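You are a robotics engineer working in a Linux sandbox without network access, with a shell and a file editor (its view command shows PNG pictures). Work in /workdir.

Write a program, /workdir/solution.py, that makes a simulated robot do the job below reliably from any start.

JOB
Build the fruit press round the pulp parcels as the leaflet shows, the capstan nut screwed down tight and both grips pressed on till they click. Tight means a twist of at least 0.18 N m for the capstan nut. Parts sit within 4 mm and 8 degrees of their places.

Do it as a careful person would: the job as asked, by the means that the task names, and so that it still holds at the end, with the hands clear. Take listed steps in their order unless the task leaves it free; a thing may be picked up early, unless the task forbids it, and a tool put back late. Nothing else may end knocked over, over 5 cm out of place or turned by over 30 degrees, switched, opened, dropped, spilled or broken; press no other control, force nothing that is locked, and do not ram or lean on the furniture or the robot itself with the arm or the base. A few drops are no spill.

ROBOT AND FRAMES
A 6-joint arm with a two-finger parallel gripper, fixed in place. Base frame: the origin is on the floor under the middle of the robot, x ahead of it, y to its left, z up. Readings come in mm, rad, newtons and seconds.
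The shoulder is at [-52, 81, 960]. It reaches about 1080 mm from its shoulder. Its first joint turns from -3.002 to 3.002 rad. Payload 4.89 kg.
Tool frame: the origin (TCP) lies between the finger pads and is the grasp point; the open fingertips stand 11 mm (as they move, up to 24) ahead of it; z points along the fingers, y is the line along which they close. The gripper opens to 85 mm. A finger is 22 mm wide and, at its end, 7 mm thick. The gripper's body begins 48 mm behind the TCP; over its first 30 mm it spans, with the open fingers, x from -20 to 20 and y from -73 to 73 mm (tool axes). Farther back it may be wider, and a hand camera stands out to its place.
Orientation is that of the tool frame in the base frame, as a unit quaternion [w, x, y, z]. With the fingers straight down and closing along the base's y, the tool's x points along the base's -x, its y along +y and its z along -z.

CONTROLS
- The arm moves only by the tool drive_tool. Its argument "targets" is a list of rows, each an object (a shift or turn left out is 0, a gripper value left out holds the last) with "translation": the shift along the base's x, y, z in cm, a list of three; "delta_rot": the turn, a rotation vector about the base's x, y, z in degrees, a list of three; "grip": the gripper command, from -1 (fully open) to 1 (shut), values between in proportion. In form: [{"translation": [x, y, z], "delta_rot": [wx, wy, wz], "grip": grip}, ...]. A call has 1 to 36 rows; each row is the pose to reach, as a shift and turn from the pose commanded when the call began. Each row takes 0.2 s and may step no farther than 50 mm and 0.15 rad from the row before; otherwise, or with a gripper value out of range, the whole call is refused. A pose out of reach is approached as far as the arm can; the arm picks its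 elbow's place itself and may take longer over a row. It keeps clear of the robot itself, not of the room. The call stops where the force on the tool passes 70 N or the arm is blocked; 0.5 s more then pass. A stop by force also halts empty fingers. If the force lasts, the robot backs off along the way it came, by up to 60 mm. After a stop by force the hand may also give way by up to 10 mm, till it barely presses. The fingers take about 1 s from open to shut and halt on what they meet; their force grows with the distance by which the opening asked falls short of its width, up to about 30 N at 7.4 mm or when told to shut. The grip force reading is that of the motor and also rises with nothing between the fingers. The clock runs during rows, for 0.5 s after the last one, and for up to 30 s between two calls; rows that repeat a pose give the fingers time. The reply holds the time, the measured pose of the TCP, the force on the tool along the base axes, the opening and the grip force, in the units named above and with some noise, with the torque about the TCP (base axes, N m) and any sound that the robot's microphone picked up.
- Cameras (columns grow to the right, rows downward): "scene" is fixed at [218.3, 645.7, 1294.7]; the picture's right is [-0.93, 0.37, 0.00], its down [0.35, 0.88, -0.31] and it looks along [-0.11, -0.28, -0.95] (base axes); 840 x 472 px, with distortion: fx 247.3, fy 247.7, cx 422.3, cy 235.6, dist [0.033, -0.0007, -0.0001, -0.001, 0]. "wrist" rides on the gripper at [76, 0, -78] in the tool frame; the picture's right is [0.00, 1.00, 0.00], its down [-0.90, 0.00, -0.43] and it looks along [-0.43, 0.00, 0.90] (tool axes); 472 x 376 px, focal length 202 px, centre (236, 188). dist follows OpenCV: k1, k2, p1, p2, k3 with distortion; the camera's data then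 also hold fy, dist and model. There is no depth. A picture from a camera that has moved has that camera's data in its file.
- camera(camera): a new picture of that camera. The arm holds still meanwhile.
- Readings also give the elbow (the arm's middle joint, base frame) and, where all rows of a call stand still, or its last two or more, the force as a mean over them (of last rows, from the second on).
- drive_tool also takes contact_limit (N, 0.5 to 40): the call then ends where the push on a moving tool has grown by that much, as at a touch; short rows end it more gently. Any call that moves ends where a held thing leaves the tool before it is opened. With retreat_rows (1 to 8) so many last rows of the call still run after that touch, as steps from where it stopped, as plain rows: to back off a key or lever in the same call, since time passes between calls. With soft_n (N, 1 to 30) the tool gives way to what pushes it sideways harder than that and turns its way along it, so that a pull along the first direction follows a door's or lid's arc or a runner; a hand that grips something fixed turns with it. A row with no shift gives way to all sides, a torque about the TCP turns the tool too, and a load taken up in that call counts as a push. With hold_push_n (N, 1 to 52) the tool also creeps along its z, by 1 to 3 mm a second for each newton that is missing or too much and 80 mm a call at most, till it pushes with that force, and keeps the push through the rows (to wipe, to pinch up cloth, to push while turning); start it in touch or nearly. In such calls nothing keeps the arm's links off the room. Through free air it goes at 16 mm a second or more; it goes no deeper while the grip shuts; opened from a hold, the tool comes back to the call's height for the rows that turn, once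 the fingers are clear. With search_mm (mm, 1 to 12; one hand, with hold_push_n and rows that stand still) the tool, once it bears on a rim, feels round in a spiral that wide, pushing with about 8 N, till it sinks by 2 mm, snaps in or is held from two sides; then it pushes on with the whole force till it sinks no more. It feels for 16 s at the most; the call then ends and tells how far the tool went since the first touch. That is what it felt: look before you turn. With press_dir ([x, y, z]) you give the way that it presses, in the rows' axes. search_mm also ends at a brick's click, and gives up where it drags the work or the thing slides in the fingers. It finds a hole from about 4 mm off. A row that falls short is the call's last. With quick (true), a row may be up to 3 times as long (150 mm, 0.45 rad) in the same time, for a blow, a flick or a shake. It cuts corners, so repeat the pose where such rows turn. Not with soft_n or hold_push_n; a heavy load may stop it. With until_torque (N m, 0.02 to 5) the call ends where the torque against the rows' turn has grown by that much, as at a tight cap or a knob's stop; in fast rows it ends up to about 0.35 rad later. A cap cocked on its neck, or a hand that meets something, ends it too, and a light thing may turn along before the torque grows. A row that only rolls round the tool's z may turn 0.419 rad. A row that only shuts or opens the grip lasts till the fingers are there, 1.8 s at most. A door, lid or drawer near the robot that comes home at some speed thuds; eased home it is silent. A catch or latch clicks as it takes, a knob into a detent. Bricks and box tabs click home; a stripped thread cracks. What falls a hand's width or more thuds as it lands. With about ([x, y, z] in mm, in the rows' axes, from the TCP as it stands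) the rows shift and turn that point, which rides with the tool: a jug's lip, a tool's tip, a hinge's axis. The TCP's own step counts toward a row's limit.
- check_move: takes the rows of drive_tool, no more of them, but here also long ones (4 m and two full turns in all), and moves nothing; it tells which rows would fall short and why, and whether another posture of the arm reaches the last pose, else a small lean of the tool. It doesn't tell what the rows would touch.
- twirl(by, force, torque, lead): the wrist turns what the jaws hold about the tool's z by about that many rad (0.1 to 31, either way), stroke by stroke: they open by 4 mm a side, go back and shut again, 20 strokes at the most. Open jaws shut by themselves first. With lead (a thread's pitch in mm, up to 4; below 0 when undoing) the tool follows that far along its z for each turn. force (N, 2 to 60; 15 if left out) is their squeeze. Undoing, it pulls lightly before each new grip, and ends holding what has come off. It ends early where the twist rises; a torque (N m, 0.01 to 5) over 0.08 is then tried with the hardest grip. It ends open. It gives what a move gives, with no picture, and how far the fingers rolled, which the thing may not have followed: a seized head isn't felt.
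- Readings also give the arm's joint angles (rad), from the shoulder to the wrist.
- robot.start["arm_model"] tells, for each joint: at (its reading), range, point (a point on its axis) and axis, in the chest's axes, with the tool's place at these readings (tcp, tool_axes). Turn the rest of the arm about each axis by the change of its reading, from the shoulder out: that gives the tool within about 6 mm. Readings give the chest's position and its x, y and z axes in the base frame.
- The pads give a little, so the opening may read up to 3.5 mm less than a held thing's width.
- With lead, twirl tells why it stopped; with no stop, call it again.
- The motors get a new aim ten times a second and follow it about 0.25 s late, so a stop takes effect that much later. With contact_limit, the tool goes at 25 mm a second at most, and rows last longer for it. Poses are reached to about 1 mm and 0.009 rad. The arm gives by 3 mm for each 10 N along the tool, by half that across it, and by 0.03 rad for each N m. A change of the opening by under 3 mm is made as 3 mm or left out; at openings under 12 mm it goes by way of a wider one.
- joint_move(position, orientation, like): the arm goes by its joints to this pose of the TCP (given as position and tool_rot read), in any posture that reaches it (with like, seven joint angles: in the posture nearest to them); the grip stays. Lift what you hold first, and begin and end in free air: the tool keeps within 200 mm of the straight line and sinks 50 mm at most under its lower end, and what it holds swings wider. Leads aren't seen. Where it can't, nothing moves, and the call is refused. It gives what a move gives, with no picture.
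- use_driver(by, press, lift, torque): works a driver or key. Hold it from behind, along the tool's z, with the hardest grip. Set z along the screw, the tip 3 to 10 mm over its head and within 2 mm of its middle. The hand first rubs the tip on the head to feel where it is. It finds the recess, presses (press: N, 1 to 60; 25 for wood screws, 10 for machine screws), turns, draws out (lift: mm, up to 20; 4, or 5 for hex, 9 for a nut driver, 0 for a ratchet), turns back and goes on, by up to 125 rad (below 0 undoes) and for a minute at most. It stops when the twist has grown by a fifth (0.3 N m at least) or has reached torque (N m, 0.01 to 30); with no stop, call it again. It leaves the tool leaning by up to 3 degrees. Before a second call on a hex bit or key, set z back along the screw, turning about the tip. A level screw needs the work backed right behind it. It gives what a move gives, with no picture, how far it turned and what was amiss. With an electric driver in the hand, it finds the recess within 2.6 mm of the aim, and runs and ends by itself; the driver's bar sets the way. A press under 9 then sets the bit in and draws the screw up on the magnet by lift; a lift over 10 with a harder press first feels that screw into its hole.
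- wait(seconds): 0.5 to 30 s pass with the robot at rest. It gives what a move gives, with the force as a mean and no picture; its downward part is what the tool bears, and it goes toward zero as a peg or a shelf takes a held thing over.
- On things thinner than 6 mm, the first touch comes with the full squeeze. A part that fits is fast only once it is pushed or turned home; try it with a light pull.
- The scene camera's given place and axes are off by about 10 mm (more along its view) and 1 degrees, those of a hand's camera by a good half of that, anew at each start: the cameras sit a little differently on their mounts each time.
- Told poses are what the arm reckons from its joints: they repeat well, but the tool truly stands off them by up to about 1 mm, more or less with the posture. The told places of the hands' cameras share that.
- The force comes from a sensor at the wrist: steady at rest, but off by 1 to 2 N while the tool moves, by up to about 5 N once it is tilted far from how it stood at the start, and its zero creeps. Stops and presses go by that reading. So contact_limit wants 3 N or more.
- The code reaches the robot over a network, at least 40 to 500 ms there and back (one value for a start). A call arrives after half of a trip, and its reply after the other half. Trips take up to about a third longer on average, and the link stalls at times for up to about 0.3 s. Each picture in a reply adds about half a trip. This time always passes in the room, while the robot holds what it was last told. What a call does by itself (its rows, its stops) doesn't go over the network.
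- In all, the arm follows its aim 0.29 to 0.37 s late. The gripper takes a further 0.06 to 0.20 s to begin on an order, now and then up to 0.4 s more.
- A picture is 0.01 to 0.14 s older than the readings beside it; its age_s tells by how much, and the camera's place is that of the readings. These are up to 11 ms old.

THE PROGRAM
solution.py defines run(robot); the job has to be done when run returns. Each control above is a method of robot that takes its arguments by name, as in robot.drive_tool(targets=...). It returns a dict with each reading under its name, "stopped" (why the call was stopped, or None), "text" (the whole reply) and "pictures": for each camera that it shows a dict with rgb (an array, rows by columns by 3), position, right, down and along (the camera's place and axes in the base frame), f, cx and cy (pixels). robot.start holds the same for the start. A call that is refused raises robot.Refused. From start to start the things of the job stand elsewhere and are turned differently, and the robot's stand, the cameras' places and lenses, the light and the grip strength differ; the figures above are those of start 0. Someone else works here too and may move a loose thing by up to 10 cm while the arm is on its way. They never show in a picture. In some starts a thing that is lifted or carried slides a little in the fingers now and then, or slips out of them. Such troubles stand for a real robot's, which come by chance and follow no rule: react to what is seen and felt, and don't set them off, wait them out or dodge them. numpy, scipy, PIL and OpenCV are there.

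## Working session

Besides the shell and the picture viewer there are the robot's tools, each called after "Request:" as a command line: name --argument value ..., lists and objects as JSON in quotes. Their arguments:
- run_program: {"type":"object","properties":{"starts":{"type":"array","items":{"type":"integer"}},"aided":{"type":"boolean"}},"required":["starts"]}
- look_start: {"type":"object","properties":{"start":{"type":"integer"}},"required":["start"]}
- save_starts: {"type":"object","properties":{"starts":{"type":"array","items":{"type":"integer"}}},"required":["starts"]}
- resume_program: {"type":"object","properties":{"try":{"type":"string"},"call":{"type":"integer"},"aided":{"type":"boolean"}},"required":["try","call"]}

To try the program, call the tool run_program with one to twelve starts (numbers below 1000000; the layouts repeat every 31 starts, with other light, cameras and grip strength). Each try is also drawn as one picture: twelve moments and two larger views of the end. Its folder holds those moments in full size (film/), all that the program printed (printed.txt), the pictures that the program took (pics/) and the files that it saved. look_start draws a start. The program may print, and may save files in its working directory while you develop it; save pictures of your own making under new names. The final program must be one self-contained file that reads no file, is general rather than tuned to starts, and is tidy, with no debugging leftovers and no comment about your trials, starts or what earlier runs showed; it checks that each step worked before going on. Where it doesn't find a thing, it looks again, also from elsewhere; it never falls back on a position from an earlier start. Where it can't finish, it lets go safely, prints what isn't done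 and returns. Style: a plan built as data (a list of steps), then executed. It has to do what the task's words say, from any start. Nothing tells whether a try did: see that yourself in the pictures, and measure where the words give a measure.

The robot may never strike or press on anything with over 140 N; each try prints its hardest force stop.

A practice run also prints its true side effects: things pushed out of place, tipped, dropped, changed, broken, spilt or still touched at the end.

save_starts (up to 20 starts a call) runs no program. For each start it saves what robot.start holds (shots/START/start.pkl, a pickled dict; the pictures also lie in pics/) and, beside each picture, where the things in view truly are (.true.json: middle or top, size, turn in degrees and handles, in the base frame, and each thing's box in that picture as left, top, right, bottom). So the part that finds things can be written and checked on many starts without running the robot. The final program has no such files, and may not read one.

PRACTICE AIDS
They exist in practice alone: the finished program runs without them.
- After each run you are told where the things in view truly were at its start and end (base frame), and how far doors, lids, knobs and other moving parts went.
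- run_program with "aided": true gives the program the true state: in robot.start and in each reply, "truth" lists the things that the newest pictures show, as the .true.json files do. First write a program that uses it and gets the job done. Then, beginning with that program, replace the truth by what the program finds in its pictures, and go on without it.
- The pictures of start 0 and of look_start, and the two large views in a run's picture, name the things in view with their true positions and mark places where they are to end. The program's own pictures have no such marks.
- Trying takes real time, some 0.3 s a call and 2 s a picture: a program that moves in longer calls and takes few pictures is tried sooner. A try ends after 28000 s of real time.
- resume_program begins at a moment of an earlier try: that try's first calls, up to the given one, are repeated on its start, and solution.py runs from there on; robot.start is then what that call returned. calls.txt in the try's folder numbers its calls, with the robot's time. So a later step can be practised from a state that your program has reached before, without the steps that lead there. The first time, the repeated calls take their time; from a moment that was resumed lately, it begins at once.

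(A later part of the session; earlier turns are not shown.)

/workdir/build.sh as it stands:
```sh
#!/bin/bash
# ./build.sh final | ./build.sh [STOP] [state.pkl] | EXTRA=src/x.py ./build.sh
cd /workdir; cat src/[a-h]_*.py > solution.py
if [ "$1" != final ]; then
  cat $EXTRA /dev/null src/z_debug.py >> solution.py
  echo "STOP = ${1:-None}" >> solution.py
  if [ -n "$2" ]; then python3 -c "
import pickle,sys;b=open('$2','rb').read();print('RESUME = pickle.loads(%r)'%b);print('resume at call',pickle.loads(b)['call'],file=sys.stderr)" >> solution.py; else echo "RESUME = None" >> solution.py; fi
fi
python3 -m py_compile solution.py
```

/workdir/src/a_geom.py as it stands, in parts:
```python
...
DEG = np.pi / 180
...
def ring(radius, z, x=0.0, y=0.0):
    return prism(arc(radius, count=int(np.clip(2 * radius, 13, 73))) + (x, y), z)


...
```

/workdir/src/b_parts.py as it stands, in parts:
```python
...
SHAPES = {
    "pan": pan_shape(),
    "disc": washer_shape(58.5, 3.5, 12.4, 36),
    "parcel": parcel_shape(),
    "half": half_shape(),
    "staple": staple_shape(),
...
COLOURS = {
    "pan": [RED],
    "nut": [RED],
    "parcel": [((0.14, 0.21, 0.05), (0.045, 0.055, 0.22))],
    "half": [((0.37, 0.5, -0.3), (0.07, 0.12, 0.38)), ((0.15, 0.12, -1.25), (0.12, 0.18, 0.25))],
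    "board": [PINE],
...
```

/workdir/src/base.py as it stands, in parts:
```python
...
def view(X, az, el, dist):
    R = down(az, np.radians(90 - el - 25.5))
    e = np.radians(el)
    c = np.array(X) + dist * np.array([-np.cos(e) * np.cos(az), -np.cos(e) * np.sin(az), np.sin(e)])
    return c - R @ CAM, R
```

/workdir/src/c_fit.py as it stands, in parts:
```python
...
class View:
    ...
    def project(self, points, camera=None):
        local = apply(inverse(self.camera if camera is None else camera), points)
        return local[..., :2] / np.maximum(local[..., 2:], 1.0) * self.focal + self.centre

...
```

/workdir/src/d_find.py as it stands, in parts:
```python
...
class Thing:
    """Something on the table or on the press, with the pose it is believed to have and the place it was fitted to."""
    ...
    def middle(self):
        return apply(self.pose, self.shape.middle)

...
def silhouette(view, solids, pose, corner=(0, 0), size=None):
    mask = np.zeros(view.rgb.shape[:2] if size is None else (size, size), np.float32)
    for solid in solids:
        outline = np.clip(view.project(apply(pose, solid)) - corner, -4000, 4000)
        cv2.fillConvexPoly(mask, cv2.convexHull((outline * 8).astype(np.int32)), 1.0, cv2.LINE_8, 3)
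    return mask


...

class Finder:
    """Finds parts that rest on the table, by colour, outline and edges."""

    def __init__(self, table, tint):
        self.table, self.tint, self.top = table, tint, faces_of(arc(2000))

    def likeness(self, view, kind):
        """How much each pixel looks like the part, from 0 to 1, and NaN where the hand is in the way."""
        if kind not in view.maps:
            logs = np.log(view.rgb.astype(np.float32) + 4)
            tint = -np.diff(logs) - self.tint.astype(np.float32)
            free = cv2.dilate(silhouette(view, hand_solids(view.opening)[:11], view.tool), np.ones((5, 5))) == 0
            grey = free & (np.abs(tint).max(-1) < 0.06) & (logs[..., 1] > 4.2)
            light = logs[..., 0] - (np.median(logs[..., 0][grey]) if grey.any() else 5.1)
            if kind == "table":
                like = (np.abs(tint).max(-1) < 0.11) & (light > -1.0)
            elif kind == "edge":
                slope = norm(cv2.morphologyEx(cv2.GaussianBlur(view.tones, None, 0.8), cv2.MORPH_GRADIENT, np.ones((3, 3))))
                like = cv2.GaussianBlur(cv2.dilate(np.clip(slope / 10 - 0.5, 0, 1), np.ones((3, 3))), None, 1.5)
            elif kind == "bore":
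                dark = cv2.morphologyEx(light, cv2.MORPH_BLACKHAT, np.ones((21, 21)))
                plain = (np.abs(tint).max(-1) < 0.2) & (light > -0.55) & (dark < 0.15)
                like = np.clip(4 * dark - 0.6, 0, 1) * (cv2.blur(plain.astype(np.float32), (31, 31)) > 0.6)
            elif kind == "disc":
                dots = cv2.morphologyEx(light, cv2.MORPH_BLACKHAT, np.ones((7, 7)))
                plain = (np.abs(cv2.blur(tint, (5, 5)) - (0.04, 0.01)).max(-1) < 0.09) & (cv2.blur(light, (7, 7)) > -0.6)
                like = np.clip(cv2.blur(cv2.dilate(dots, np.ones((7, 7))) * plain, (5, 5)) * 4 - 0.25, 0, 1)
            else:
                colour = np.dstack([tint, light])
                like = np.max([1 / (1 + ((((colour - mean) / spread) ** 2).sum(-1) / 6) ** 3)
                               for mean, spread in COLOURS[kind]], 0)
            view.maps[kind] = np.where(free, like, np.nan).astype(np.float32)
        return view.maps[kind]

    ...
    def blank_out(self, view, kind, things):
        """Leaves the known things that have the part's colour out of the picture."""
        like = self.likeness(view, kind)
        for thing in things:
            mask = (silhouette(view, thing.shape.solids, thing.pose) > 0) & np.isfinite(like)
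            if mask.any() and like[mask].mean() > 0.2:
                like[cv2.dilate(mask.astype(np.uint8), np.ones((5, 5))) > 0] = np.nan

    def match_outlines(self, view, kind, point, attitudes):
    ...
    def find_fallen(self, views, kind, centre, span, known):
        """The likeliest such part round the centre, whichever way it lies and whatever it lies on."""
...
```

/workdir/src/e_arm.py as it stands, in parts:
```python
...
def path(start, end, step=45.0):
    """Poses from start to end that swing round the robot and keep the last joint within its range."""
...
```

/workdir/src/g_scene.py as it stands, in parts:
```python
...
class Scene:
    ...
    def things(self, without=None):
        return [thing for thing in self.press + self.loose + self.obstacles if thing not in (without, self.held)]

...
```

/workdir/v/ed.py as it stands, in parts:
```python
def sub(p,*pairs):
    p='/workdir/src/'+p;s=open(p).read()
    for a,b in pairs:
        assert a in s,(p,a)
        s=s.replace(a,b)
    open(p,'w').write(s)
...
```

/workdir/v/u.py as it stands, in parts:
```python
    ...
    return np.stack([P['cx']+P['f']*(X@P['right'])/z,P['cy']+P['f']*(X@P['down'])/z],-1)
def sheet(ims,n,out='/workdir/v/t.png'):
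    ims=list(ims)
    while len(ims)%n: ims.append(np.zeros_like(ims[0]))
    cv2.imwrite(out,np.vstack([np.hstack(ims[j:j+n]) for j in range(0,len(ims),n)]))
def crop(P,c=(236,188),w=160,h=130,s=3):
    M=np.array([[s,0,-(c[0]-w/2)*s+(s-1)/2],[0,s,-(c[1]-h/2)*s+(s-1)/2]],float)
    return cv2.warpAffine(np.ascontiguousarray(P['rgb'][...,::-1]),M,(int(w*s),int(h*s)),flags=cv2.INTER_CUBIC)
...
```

```bash
cd /workdir; cat src/e_arm.py; cat v/t9.py; cat v/t11.py; cat v/st.py
```

```text
# ---------------------------------------------------------------- the arm

SHOULDER = np.array([60.0, 0.0, 960.0])
UPPER_ARM, FOREARM, WRIST_SIDE, WRIST_LINK, TOOL_LENGTH = 425.0, 392.0, 134.0, 100.0, 242.0
ROLL_LIMIT, FARTHEST = 2.92, 1150.0
FINGERS_DOWN = turn(y=np.pi)


class Trouble(Exception):
    """A step can't be done."""


class Setback(Trouble):
    """Something went wrong that another go may mend."""


def wrist_axes(position, pointing):
    """The wrist's centre, the axis of the lifting joints and the wrist's middle link, for a TCP and finger direction."""
    centre = position - TOOL_LENGTH * pointing
    x, y, _ = centre - SHOULDER
    swivel = np.arctan2(y, x) - np.arcsin(min(1.0, WRIST_SIDE / np.hypot(x, y)))
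    side = np.array([-np.sin(swivel), np.cos(swivel), 0.0])
    link = np.cross(pointing, side)
    return centre, side, link / norm(link)


class Posture:
    """How the arm stands, elbow up, with the tool at a pose."""

    def __init__(self, tool):
        centre, side, link = wrist_axes(tool[:3, 3], tool[:3, 2])
        wrist = centre - WRIST_LINK * link - WRIST_SIDE * side
        span = norm(wrist - SHOULDER)
        self.roll = np.arctan2(np.cross(-link, tool[:3, 0]) @ tool[:3, 2], -link @ tool[:3, 0])
        self.slack = UPPER_ARM + FOREARM - span
        self.possible = self.slack > 2.5 and span > 235 and abs(self.roll) < ROLL_LIMIT and abs(tool[:3, 2] @ side) < 0.86
        out = (wrist - SHOULDER) / span
        ahead = (span ** 2 + UPPER_ARM ** 2 - FOREARM ** 2) / (2 * span)
        elbow = SHOULDER + ahead * out + np.sqrt(max(0.0, UPPER_ARM ** 2 - ahead ** 2)) * np.cross(out, side)
        corner = wrist + WRIST_SIDE * side
        self.links = [(elbow + 3 * side, wrist + 3 * side, 65), (wrist, corner, 44), (corner - 30 * link, centre, 43),
                      (elbow, elbow + 150 * side, 70)]


def bearing(point):
    return np.arctan2(point[1] - SHOULDER[1], point[0] - SHOULDER[0])


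def distance_out(point):
    return norm(np.asarray(point)[:2] - SHOULDER[:2])


def polar(angle, radius, z):
    return np.array([SHOULDER[0] + radius * np.cos(angle), radius * np.sin(angle), z])


def hand_pose(point, yaw, tilt=0.0):
    """The tool at a point, its camera on the side away from yaw, its fingers tilted towards yaw."""
    return shift(*point) @ turn(z=yaw) @ turn(y=-tilt) @ FINGERS_DOWN


def raised(pose, by):
    return shift(z=by) @ pose


def within_reach(pose):
    """The pose, drawn in towards the robot as far as it has to be."""
    for _ in range(12):
        lack = 2.7 - Posture(pose).slack
        if lack < 0.1:
            break
        pose = shift(*(SHOULDER - polar(bearing(pose[:3, 3]), lack, SHOULDER[2]))) @ pose
    return pose


def path(start, end, step=45.0):
    """Poses from start to end that swing round the robot and keep the last joint within its range."""
    ends = [np.array([bearing(pose[:3, 3]), distance_out(pose[:3, 3]), pose[2, 3], *pose[:3, 2], Posture(pose).roll])
            for pose in (start, end)]

    def at(share):
        blend = ends[0] + share * (ends[1] - ends[0])
        pose = shift(*polar(*blend[:3]))
        pointing = blend[3:6] / norm(blend[3:6])
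        link = wrist_axes(pose[:3, 3], pointing)[2]
        pose[:3, :3] = np.c_[-link, np.cross(link, pointing), pointing]
        return within_reach(pose @ turn(z=blend[6]))

    probes = [at(share) for share in np.linspace(0, 1, 9)]
    rows = 8 * max(max(norm(a[:3, 3] - b[:3, 3]) / step, norm(rotvec(inverse(a) @ b)) / 0.125)
                   for a, b in zip(probes, probes[1:]))
    count = max(1, int(np.ceil(rows)))
    return [at((i + 1) / count) for i in range(count)]


class Arm:
    """The robot's controls in terms of poses, with the latest readings."""

    def __init__(self, robot):
        self.robot = robot
        self.mount_error, self.clicks, self.dropped = np.eye(4), 0, False
        self.read(robot.start)
        self.aim, self.doubt, self.asked_opening = self.tool, 1.0, self.opening
        self.mounts = [inverse(self.tool) @ View(robot.start["pictures"]["wrist"], self.tool, self.opening).told]

    def read(self, reply):
        w, x, y, z = reply["tool_rot"]
        self.tool = shift(*reply["position"])
        self.tool[:3, :3] = Rotation.from_quat([x, y, z, w]).as_matrix()
        text = reply.get("text", "")
        self.opening = reply["opening"]
        self.stopped = reply.get("stopped") or ("the arm leant on something" if "leant on" in text else None)
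        self.clicks += bool(re.search(r"heard:.*(snap|click)", text))
        self.dropped |= "left the tool" in (self.stopped or "")

    @property
    def gripping(self):
        return self.opening > self.asked_opening + 2.5

    @property
    def mount(self):
        """The camera's told pose in the tool frame, averaged to get rid of the readings' rounding."""
        return mean_pose(self.mounts)

    def look(self):
        view = View(self.robot.camera(camera="wrist")["pictures"]["wrist"], self.tool, self.opening)
        if len(self.mounts) < 20:
            self.mounts.append(inverse(self.tool) @ view.told)
        self.tool = view.tool = view.told @ inverse(self.mount)
        view.camera = view.told @ self.mount_error
        return view

    def follow(self, poses, opening=None, **options):
        """Drives through the poses; tells whether it got to the last one."""
        for first in range(0, len(poses), 36):
            batch = poses[first:first + 36]
            rows = [{"translation": ((pose[:3, 3] - self.aim[:3, 3]) / 10).tolist(),
                     "delta_rot": (rotvec(pose @ inverse(self.aim)) / DEG).tolist()} for pose in batch]
            if opening is not None:
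                rows[0]["grip"], self.asked_opening = float(np.clip(1 - opening / 42.5, -1, 1)), opening
            try:
                self.read(self.robot.drive_tool(targets=rows, **options))
            except self.robot.Refused as refusal:
                raise Setback(f"a move was refused: {refusal}") from refusal
            if self.stopped:
                self.forget_aim(batch[0] if norm(rotvec(inverse(batch[0]) @ batch[-1])) < 0.02 else self.tool)
                return False
            self.aim = batch[-1]
        return True

    def forget_aim(self, turned_like=None):
        """After a stop, takes the measured place for the commanded one."""
        self.aim, self.doubt = (self.tool if turned_like is None else turned_like).copy(), 4.0
        self.aim[:3, 3] = self.tool[:3, 3]

    def move(self, *targets, opening=None, step=45.0):
        """Goes through free air to each target in turn."""
        poses = [self.aim]
        for target in targets:
            poses += path(poses[-1], target, step)
        if not self.follow(poses[1:], opening):
            raise Setback("the arm was stopped: " + self.stopped)
        gain = max(0.15, self.doubt / (self.doubt + 1))
        offset = inverse(self.aim) @ self.tool
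        self.aim, self.doubt = self.aim @ twist(gain * np.r_[offset[:3, 3], rotvec(offset)]), gain

    def feel(self, target, limit, slow_start=0.0, slow_end=6.0):
        """Goes straight to the target, slowest at both ends; tells whether something pushed back on the way."""
        start, length = self.aim, norm(target[:3, 3] - self.aim[:3, 3])
        change, done, poses = rotvec(target @ inverse(start)), 0.0, []
        while done < length or not poses:
            done += 1.5 if done < slow_start or done > length - slow_end - 5 else 5.0
            share = min(1.0, done / max(length, 1e-6))
            poses.append(turn(*share * change) @ start)
            poses[-1][:3, 3] = start[:3, 3] + share * (target[:3, 3] - start[:3, 3])
        return not self.follow(poses, contact_limit=limit)

    def press_down(self, force, **options):
        """Bears down with this force for a second, or for as long as a search takes."""
        before = self.aim
        self.follow([before] * 5, hold_push_n=force, press_dir=[0, 0, -1], **options)
        self.forget_aim(before)

    def twirl(self, **options):
        """Turns what is between the fingers; tells whether it got tight."""
        self.read(self.robot.twirl(**options))
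        self.asked_opening = self.opening
        self.forget_aim()
        return "torque" in (self.stopped or "")

    def set_opening(self, opening):
        self.follow([self.aim], opening)

    def rest(self):
        self.read(self.robot.wait(seconds=0.5))

    def aimed_at(self, point, yaw, elevation, distance):
        """The tool pose from which the camera looks at the point, towards yaw and down by the elevation."""
        camera = shift(*point) @ turn(z=yaw) @ turn(y=elevation + np.pi / 2) @ turn(z=np.pi / 2) @ shift(z=-distance)
        return camera @ inverse(self.mount)
from env import *
ims=[]
for s in map(int,sys.argv[1].split(',')):
    tag='025_start%d'%s;V,st=loadrun(tag);F=Finder(st['table'],st['tint']);F.top=st['top']
    for d in pickle.load(open(rundir(tag)+'/tosses.pkl','rb')):
        if len(sys.argv)>2 and d['kind'] not in sys.argv[2:]: continue
        vs=[V[c] for c in d['calls']];k=d['kind'];t0=time.time()
        known=[Thing(*t) for L in vs[0].meta['things'].values() for t in L if t[0] in SHAPES]
        b=F.find_fallen(vs,k,d['point'],220,known)
        mine=[t for t in d['truth'] if KIND.get(t['name'])==k]
        t=min(mine,key=lambda t:norm(np.array(t['centre'][:2])-d['point'][:2]))
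        print(s,k,'%.2f'%b.score,(b.middle-t['centre']).round(),'tilt %.0f/%d'%(np.arccos(b.pose[2,2].clip(-1,1))/DEG,t['tilt']),'low %.1f'%(apply(b.pose,b.shape.hull)[:,2].min()-F.table),'%.0fs'%(time.time()-t0),flush=True)
        ims.append(cv2.resize(ov(vs[0],k,b.pose,c=vs[0].project(b.middle if b.score else np.array(t['centre'])),w=130,h=110,s=3),None,fx=.5,fy=.5,interpolation=cv2.INTER_AREA))
u.sheet(ims,8,'/workdir/v/t%s.png'%sys.argv[1][0])
from env import *
# dry run of the planner on true layouts, incl. route check
class FakeArm: pass
def job_of(s):
    tr=json.load(open(f'../shots/{s}/pics/000_scene.true.json'))['things'];TH=[Thing(*true_pose(t)) for t in tr if t['name'] in KIND]
    for t in TH:
        if t.kind=='grip': t.pose=shift(*apply(t.pose,[0,0,21])[:2],740)@turn(z=heading(t.pose))@LYING['grip']
    pan=TH[0];st=[t for t in TH if t.kind=='staple']
    if not any(t.kind=='holder' for t in TH): H=st[0].pose.copy();H[:3,3]=(st[0].pose+st[1].pose)[:3,3]/2-[0,0,4];TH.append(Thing('holder',H))
    j=Job.__new__(Job);j.failed=[];sc=j.scene=Scene(None);sc.press=[pan];sc.loose=[t for t in TH if t.kind not in('pan','holder')];sc.obstacles=[t for t in TH if t.kind=='holder']
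    sc.footprint=faces_of(np.vstack([apply(t.pose,t.shape.corners)[:,:2] for t in TH if t.kind!='pan']+[apply(pan.pose,ring(85,0))[:,:2]]));sc.area=faces_of(np.array([t.middle[:2] for t in TH]+[SHOULDER[:2]]))
    return j
tl=lambda T:'%+d'%round(np.degrees(np.arccos(-T[2,2]))*(1 if T[2,0]<=1e-6 else -1))
if __name__=='__main__':
  for s in map(int,sys.argv[1:]):
    j=job_of(s);sc=j.scene;o='';t0=time.time()
    for _,act,*a in PLAN[1:-1]:
        kind=a[0] if a else 'nut' if act is Job.screw_down_nut else 'grip'
        if not any(t.kind==kind for t in sc.loose): o+=kind+' ABSENT|';continue
        for k in range(6):
            try: m=j.choose_move(kind)
            except Trouble: o+=f'{kind} FAIL|';m=None;break
            t=m.thing
            fin=sc.over_press(m.target[:3,3]);A,B=m.source@m.grasp,m.target@m.grasp
            bulk=Bulk(hand_solids(m.width)+[apply(inverse(m.grasp),t.shape.corners)]);up=SEATS[kind].stations[0][1]+8 if fin else 25
            way=sc.room(t).route(raised(A,25),raised(B,up),bulk,True);lv=[apply(P,bulk.corners)[:,2].min()-740 for P in way]
            t.pose=m.target
            if fin:
                o+=f'{kind[:2]}{tl(A)} c{m.cost:.0f} lo{np.mean(np.array(lv)<50)*100:.0f}%|';sc.add_to_press(t,np.eye(4) if kind=='nut' else inverse(sc.frame(SEATS[kind].carrier))@m.target);break
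            o+=f'(via {t.kind[:2]}{tl(A)} sl{np.degrees(np.arcsin(abs(A[2,1]))):.0f} w{m.width:.0f} c{m.cost:.0f})'
        if m is None: break
    print(s,o,round(time.time()-t0),flush=True)
from env import *
def job_at(tag,n):
    d=pickle.load(open(rundir(tag)+'/state/%02d.pkl'%n,'rb'))
    j=Job.__new__(Job);j.failed=[];s=j.scene=Scene(None);s.area,s.footprint,s.finder=d['area'],d['footprint'],Finder(d['table'],d['tint']);s.finder.top=d['top']
    for k in ('press','loose','obstacles'): setattr(s,k,[Thing(*t) for t in d[k]])
    for t,p in zip(s.press,d['places']): t.place=p
    return j
def job_view(tag,n,state):
    j=job_at(tag,state);M=metas(tag);m=M[min(k for k in M if k>=n)];s=j.scene
    places={t.kind+str(i):t.place for i,t in enumerate(s.press)}
    for k in ('press','loose','obstacles'): setattr(s,k,[Thing(*t) for t in m['things'][k]])
    for i,t in enumerate(s.press): t.place=places.get(t.kind+str(i),inverse(s.axis)@t.pose)
    return j
```

```bash
cd /workdir/v; export OMP_NUM_THREADS=1; (timeout 280 python3 t11.py 0 1 2 3 4 5 6 7 8 9 10 11 12 13 14 15 > /tmp/d1.txt 2>&1 &); timeout 400 python3 t11.py 16 17 18 19 > /tmp/d2.txt 2>&1; sleep 100; cat /tmp/d1.txt /tmp/d2.txt; ls ../shots; grep -n "fallen\|seek" ../runs/036_start9/log.txt | head -30
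```

```text
0 di+46 c4 lo20%|pa-14 c5 lo29%|pa-14 c6 lo10%|ha+38 c4 lo57%|ha+38 c4 lo58%|st+14 c2 lo7%|st+14 c2 lo32%|bo+38 c8 lo12%|bo+28 c9 lo35%|bl+14 c5 lo50%|(via bl+31 sl10 w27 c17)bl+14 c5 lo17%|pl+0 c0 lo38%|nu+0 c0 lo58%|gr+0 c2 lo52%|(via gr+46 sl0 w23 c12)gr+0 c2 lo61%| 27
1 di+46 c4 lo14%|pa-14 c5 lo10%|pa-14 c5 lo39%|ha+38 c3 lo50%|ha+38 c6 lo68%|st+14 c2 lo4%|st+14 c2 lo39%|bo+28 c9 lo47%|bo+38 c9 lo36%|bl+14 c5 lo53%|bl+14 c5 lo8%|pl+0 c0 lo47%|nu+0 c0 lo59%|gr+0 c2 lo62%|gr+0 c2 lo24%| 17
2 di+46 c4 lo23%|pa+14 c5 lo31%|pa+38 c8 lo13%|ha+38 c3 lo25%|ha+38 c4 lo55%|st+0 c3 lo0%|st+14 c3 lo50%|bo+28 c8 lo26%|bo+38 c10 lo18%|bl+14 c5 lo47%|bl+14 c5 lo7%|pl+14 c2 lo53%|nu+0 c0 lo59%|gr+0 c2 lo15%|gr+0 c2 lo56%| 15
3 di+46 c4 lo29%|pa+28 c5 lo17%|(via pa+43 sl0 w62 c19)pa+28 c5 lo44%|ha+38 c4 lo44%|ha+38 c4 lo47%|st+0 c3 lo3%|st+14 c2 lo37%|bo-28 c9 lo4%|bo+38 c9 lo41%|bl+14 c5 lo9%|(via bl+10 sl10 w27 c16)bl+14 c5 lo42%|pl+0 c0 lo0%|nu+0 c0 lo38%|gr+0 c2 lo55%|gr+0 c2 lo68%| 20
4 di+46 c4 lo8%|pa+28 c5 lo33%|pa-14 c5 lo9%|ha+38 c4 lo50%|ha+38 c4 lo59%|st+14 c2 lo0%|st+14 c2 lo26%|bo+28 c9 lo8%|bo+38 c10 lo23%|bl+14 c5 lo15%|bl+14 c5 lo50%|pl+14 c2 lo37%|nu+0 c0 lo38%|gr+0 c2 lo29%|gr+0 c2 lo40%| 18
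5 di+46 c4 lo23%|pa+28 c5 lo23%|(via pa-33 sl30 w50 c20)pa-14 c6 lo18%|ha+38 c3 lo40%|ha+38 c3 lo50%|st+14 c2 lo0%|st+14 c2 lo22%|bo+38 c8 lo18%|bo+38 c9 lo6%|bl+14 c6 lo65%|bl+14 c6 lo19%|pl+14 c1 lo50%|nu+0 c0 lo60%|gr+28 c2 lo45%|gr+0 c2 lo38%| 16
6 di+46 c4 lo14%|pa-14 c5 lo10%|pa-14 c6 lo46%|ha+38 c4 lo57%|ha+38 c5 lo50%|st+14 c2 lo4%|st+14 c2 lo78%|bo+28 c9 lo43%|bo+38 c9 lo18%|bl+14 c5 lo47%|bl+14 c5 lo7%|pl+0 c0 lo47%|nu+0 c0 lo61%|gr+0 c2 lo11%|gr+0 c2 lo61%| 15
7 di+46 c4 lo7%|pa+28 c5 lo8%|(via pa+14 sl0 w41 c12)pa-14 c6 lo35%|ha+38 c3 lo20%|ha+38 c3 lo44%|st+14 c2 lo58%|st+14 c2 lo81%|bo+38 c8 lo22%|bo+38 c9 lo40%|bl+14 c5 lo27%|bl+14 c5 lo33%|pl+0 c0 lo56%|nu+0 c0 lo54%|gr+0 c2 lo35%|gr+0 c2 lo12%| 17
8 di+46 c4 lo13%|pa-14 c5 lo18%|pa-14 c6 lo25%|ha+38 c3 lo50%|(via ha+46 sl0 w10 c13)ha+38 c4 lo45%|st+14 c2 lo4%|st+14 c2 lo81%|bo+28 c8 lo31%|bo+28 c9 lo0%|bl+14 c5 lo0%|bl+14 c5 lo47%|pl+28 c2 lo55%|nu+0 c0 lo18%|gr+0 c2 lo25%|(via gr+14 sl0 w23 c10)gr+0 c2 lo42%| 20
16 di+46 c4 lo33%|pa+28 c5 lo27%|pa+28 c6 lo56%|ha+38 c4 lo14%|ha+38 c4 lo31%|st+14 c3 lo4%|st+14 c2 lo78%|bo+38 c9 lo50%|bo+38 c10 lo3%|bl+14 c5 lo9%|bl+14 c5 lo33%|pl+0 c0 lo55%|nu+0 c0 lo19%|gr+0 c2 lo62%|gr+0 c4 lo0%| 17
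17 di+46 c5 lo8%|pa-14 c5 lo17%|pa-14 c6 lo18%|ha+38 c3 lo55%|ha+38 c4 lo65%|st+14 c2 lo0%|st+14 c2 lo36%|bo+38 c9 lo25%|bo+28 c10 lo38%|bl+14 c5 lo0%|bl+14 c6 lo22%|pl+0 c0 lo35%|(via nu+14 sl0 w29 c10)nu+0 c0 lo44%|gr+0 c2 lo59%|gr+0 c2 lo56%| 19
18 di+46 c4 lo14%|pa+28 c5 lo12%|pa+28 c6 lo38%|ha+38 c3 lo38%|ha+38 c4 lo47%|st+0 c3 lo3%|st+14 c3 lo77%|bo+38 c8 lo38%|bo+38 c9 lo67%|bl+14 c6 lo12%|bl+0 c7 lo0%|pl+0 c0 lo41%|nu+0 c0 lo52%|gr+0 c2 lo61%|gr-14 c2 lo43%| 14
19 di+46 c4 lo15%|pa-14 c5 lo10%|pa-14 c5 lo18%|ha+38 c3 lo60%|ha+38 c4 lo39%|st+14 c2 lo0%|st+14 c2 lo33%|bo+38 c9 lo9%|bo-38 c10 lo9%|bl+14 c5 lo8%|bl+46 c9 lo0%|pl+0 c0 lo47%|nu+0 c0 lo38%|gr+0 c2 lo11%|gr-28 c2 lo46%| 17
0
1
10
11
12
13
14
15
16
17
18
19
2
20
21
22
23
24
25
26
27
28
29
3
30
31
32
33
4
5
6
62
7
8
9
14:[54 112s] fallen grip score 1.06 lean 85 bottom 0.0 at [519. 201. 760.] up [-0.  0.  1.] cpu 2
15:[54 112s] seek grip -> None
30:[74 157s] fallen grip score 1.04 lean 0 bottom 0.0 at [536. 226. 751.] up [0.  1.  0.1] cpu 0
31:[74 157s] seek grip -> None
40:[91 189s] fallen grip score 1.10 lean 0 bottom 0.0 at [596. 255. 751.] up [-0.   1.   0.1] cpu 0
41:[91 189s] seek grip -> None
50:[108 221s] fallen grip score 0.16 lean 85 bottom 146.9 at [527. 373. 908.] up [ 0.   0.2 -1. ] cpu 2
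51:[130 263s] fallen grip score 0.00 lean 86 bottom 0.0 at [  0.   0. 760.] up [0. 0. 1.] cpu 1
52:[136 274s] fallen grip score 0.00 lean 86 bottom 0.0 at [  0.   0. 760.] up [0. 0. 1.] cpu 2
53:[142 289s] fallen grip score 0.00 lean 86 bottom 0.0 at [  0.   0. 760.] up [0. 0. 1.] cpu 0
54:[148 302s] fallen grip score 0.00 lean 86 bottom 0.0 at [  0.   0. 760.] up [0. 0. 1.] cpu 0
56:[154 317s] fallen grip score 0.15 lean 67 bottom 163.9 at [496. -68. 926.] up [0.  0.3 0.9] cpu 3
58:[160 332s] fallen grip score 0.28 lean 19 bottom 160.5 at [448. 196. 915.] up [ 0.1  1.  -0.2] cpu 1
60:[166 346s] fallen grip score 0.23 lean 64 bottom 25.5 at [438.  15. 788.] up [ 0.   0.5 -0.9] cpu 1
62:[172 360s] fallen grip score 0.27 lean 27 bottom 111.9 at [544.  44. 868.] up [ 0.1  0.9 -0.4] cpu 1
64:[178 374s] fallen grip score 0.33 lean 15 bottom 148.4 at [456. 152. 903.] up [-0.1  0.9  0.3] cpu 1
65:[184 391s] fallen grip score 0.15 lean 36 bottom 218.9 at [475.  86. 978.] up [-0.1  0.8 -0.5] cpu 3
67:[190 408s] fallen grip score 0.22 lean 50 bottom 146.2 at [525. 373. 908.] up [0.  0.6 0.8] cpu 2
68:[212 450s] fallen grip score 0.00 lean 86 bottom 0.0 at [  0.   0. 760.] up [0. 0. 1.] cpu 1
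69:[218 460s] fallen grip score 0.00 lean 86 bottom 0.0 at [  0.   0. 760.] up [0. 0. 1.] cpu 2
70:[224 476s] fallen grip score 0.00 lean 86 bottom 0.0 at [  0.   0. 760.] up [0. 0. 1.] cpu 0
71:[230 490s] fallen grip score 0.00 lean 86 bottom 0.0 at [  0.   0. 760.] up [0. 0. 1.] cpu 1
73:[236 505s] fallen grip score 0.14 lean 67 bottom 162.4 at [496. -66. 925.] up [-0.   0.3  0.9] cpu 3
75:[242 521s] fallen grip score 0.30 lean 84 bottom 143.0 at [439. 187. 905.] up [-0.   0.2 -1. ] cpu 1
77:[248 535s] fallen grip score 0.18 lean 61 bottom 23.7 at [436.  14. 786.] up [ 0.   0.5 -0.8] cpu 1
79:[254 549s] fallen grip score 0.32 lean 25 bottom 110.9 at [543.  46. 867.] up [-0.   0.9 -0.4] cpu 1
80:[260 566s] fallen grip score 0.00 lean 86 bottom 0.0 at [  0.   0. 760.] up [0. 0. 1.] cpu 3
82:[266 583s] fallen grip score 0.33 lean 14 bottom 152.9 at [457. 146. 908.] up [-0.   1.   0.3] cpu 2
83:[272 601s] fallen grip score 0.22 lean 3 bottom 106.6 at [448. 106. 858.] up [0.  1.  0.1] cpu 2
```

```bash
cd /workdir/v; export OMP_NUM_THREADS=1; cat ed.py; cat > t27.py <<'E'
from env import *
V,st=loadrun('036_start9');F=Finder(st['table'],st['tint']);F.top=st['top']
print(list(V)[:60]); print(st['press'][0][1][:3,3])
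ims=[]
P=np.array([590,117,751.])
for n,v in V.items():
    if 100<n<186:
        c=v.project(P)
        if 20<c[0]<450 and 20<c[1]<350:
            im=u.crop(dict(rgb=v.rgb),c,80,64,3); cv2.putText(im,str(n),(3,14),0,.5,(255,255,0)); ims.append(im)
u.sheet(ims[:30],6,'/workdir/v/t.png')
E
python3 t27.py
```

```text
def sub(p,*pairs):
    p='/workdir/src/'+p;s=open(p).read()
    for a,b in pairs:
        assert a in s,(p,a)
        s=s.replace(a,b)
    open(p,'w').write(s)
def between(p,a,b,new):
    p='/workdir/src/'+p;s=open(p).read();i=s.index(a);j=s.index(b,i) if b else len(s);open(p,'w').write(s[:i]+new+s[j:])
[2, 4, 6, 8, 10, 12, 14, 16, 18, 20, 22, 24, 26, 28, 30, 32, 34, 36, 39, 44, 50, 52, 54, 56, 61, 63, 70, 72, 74, 76, 81, 87, 89, 91, 93, 98, 104, 106, 108, 110, 112, 114, 116, 118, 120, 122, 124, 126, 128, 130, 132, 134, 136, 138, 140, 142, 144, 146, 148, 150]
[623.30757005  30.36876878 739.60488892]
```

View /workdir/v/t.png

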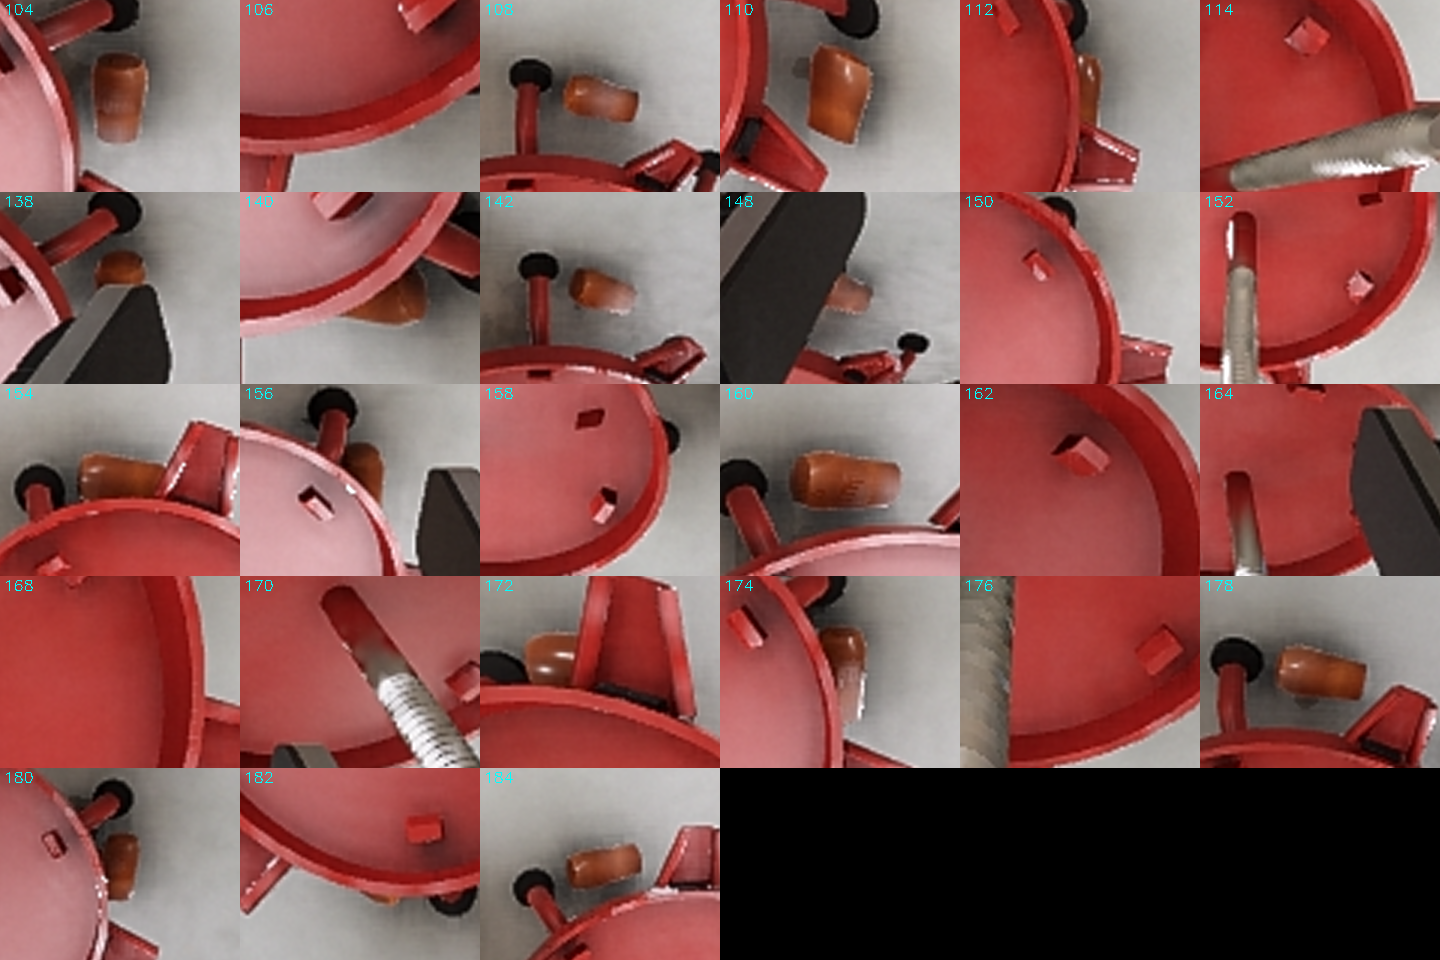

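```bash
cd /workdir/v; export OMP_NUM_THREADS=1; grep -n "maps" ../src/*.py | grep -v d_find; cat > /tmp/e.py <<'E'
import sys; sys.path.insert(0,'/workdir/v')
from ed import *
sub('d_find.py',
('''class Finder:
''','''def resemblance(colour, models):
    return np.max([1 / (1 + ((((colour - mean) / spread) ** 2).sum(-1) / 6) ** 3) for mean, spread in models], 0)


class Finder:
'''),
('''                colour = np.dstack([tint, light])
                like = np.max([1 / (1 + ((((colour - mean) / spread) ** 2).sum(-1) / 6) ** 3)
                               for mean, spread in COLOURS[kind]], 0)
''','''                view.maps["colour"] = np.dstack([tint, light])
                like = resemblance(view.maps["colour"], COLOURS[kind])
'''),
('''        """Leaves the known things that have the part's colour out of the picture."""
        like = self.likeness(view, kind)
        for thing in things:
            mask = (silhouette(view, thing.shape.solids, thing.pose) > 0) & np.isfinite(like)
            if mask.any() and like[mask].mean() > 0.2:
                like[cv2.dilate(mask.astype(np.uint8), np.ones((5, 5))) > 0] = np.nan
''','''        """Leaves the known things that have the part's colour out of the picture, and allows for the pan's shade."""
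        like, shade = self.likeness(view, kind), silhouette(view, [ring(140, 0)], things[0].pose) > 0
        for thing in things:
            mask = (silhouette(view, thing.shape.solids, thing.pose) > 0) & np.isfinite(like)
            shade &= ~mask
            if mask.any() and like[mask].mean() > 0.2:
                like[cv2.dilate(mask.astype(np.uint8), np.ones((5, 5))) > 0] = np.nan
        if kind in COLOURS:
            shaded = [(np.multiply(mean, (1.45, 1.25, 1)) - (0, 0, 0.35), spread) for mean, spread in COLOURS[kind]]
            like[shade] = np.maximum(like[shade], resemblance(view.maps["colour"][shade], shaded))
'''))
E
python3 /tmp/e.py; cat > t27.py <<'E'
from env import *
V,st=loadrun('036_start9');F=Finder(st['table'],st['tint']);F.top=st['top']
for calls in ((104,106,108),(110,112,114),(138,140,142),(150,152,154),(156,158,160),(174,176,178),(180,182,184)):
    vs=[V[c] for c in calls]
    known=[Thing(*t) for L in vs[0].meta['things'].values() for t in L if t[0] in SHAPES]
    b=F.find_fallen(vs,'grip',np.array([590,117,760.]),240,known)
    print(calls,'%.2f'%b.score,b.middle.round(),'lean %.0f'%(b.lean/DEG))
E
python3 t27.py
```

```text
../src/c_fit.py:18:        self.maps = {}
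(104, 106, 108) 0.65 [588. 119. 755.] lean 0
(110, 112, 114) 0.63 [590. 116. 751.] lean 0
(138, 140, 142) 1.04 [593. 116. 751.] lean 6
(150, 152, 154) 0.35 [442. 194. 854.] lean 28
(156, 158, 160) 0.89 [591. 117. 752.] lean 5
(174, 176, 178) 0.61 [591. 117. 751.] lean 0
(180, 182, 184) 0.77 [592. 116. 751.] lean 0
```

```bash
cd /workdir/v; export OMP_NUM_THREADS=1; (timeout 500 python3 t9.py 3,8 > /tmp/d1.txt 2>&1 &); timeout 500 python3 t9.py 17,20 > /tmp/d2.txt 2>&1; sleep 15; cat /tmp/d1.txt /tmp/d2.txt | cut -c1-70 | paste - - | column -t -s$'\t'; cd ..; ./build.sh
```

```text
bash: column: command not found
```

```bash
cat /tmp/d1.txt /tmp/d2.txt | cut -c1-70 | tr -s ' ' | paste - -
```

```text
3 staple 1.12 [ 0. 0. -0.] tilt 93/90 low 0.0 4s	3 nut 1.00 [ 1. 0. -1.] tilt 0/0 low 0.0 0s
3 half 1.22 [ 0. 0. -0.] tilt 90/90 low 0.0 10s	3 board 1.11 [ 0. 1. -1.] tilt 0/0 low 0.0 1s
3 parcel 0.99 [0. 0. 0.] tilt 89/90 low 0.0 5s	3 plate 1.23 [ 0. -0. -1.] tilt 0/0 low 0.0 1s
3 disc 1.10 [ 0. 0. -1.] tilt 0/0 low 0.0 1s	3 grip 0.97 [ 0. 1. -1.] tilt 86/85 low 0.0 1s
3 block 1.31 [ 0. -0. -1.] tilt 6/175 low 0.0 0s	3 staple 1.08 [ 1. -0. -1.] tilt 92/90 low 0.0 4s
8 staple 0.95 [ 0. -1. 1.] tilt 93/90 low 0.0 3s	8 nut 0.85 [2. 0. 2.] tilt 88/90 low 0.0 7s
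8 half 1.05 [3. 0. 2.] tilt 90/90 low 0.0 6s	8 board 1.06 [1. 0. 1.] tilt 13/13 low 0.0 0s
8 parcel 1.00 [ 1. -0. 0.] tilt 0/0 low 0.0 0s	8 disc 0.98 [2. 0. 0.] tilt 0/0 low 0.0 1s
8 grip 0.92 [-78. 39. 0.] tilt 86/85 low 0.0 3s	8 block 1.16 [ 28. 64. -89.] tilt 0/74 low 0.0 0s
8 staple 1.16 [-19. 99. -24.] tilt 93/0 low 0.0 3s	
15 di+46 c4 lo29%|pa+28 c5 lo29%|(via pa-24 sl20 w51 c18)pa-14 c5 lo26	17 staple 1.16 [ 1. -0. -0.] tilt 90/90 low 0.0 6s
17 nut 1.05 [-0. 0. -0.] tilt 0/0 low 0.0 1s	17 half 1.06 [ 0. -0. 0.] tilt 0/0 low 0.0 4s
17 board 1.07 [-1. 0. 0.] tilt 0/0 low 0.0 2s	17 parcel 0.98 [-0. 1. 2.] tilt 88/89 low 0.0 5s
17 disc 0.86 [ 1. 0. -0.] tilt 16/16 low 0.0 6s	17 grip 1.00 [ 1. 2. -0.] tilt 86/85 low 0.0 1s
17 block 1.00 [ 1. -1. -1.] tilt 25/156 low 0.0 0s	17 staple 0.82 [-64. 32. -74.] tilt 179/73 low 0.0 8s
20 staple 1.13 [ 1. -1. 1.] tilt 95/90 low 0.0 3s	20 nut 0.95 [ 1. -1. -1.] tilt 0/0 low 0.0 0s
20 half 1.10 [ 1. -1. -0.] tilt 90/90 low 0.0 7s	20 board 1.02 [ 0. -2. -0.] tilt 90/90 low 0.0 4s
20 plate 1.12 [ 1. -2. -1.] tilt 179/180 low 0.0 2s	20 disc 0.88 [ 1. -1. -1.] tilt 0/0 low 0.0 2s
20 grip 1.02 [ 4. -1. -1.] tilt 86/85 low 0.0 0s	20 block 1.21 [ 1. -1. -1.] tilt 0/90 low 0.0 0s
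20 staple 1.05 [ 0. -1. -0.] tilt 92/90 low 0.0 3s	
```

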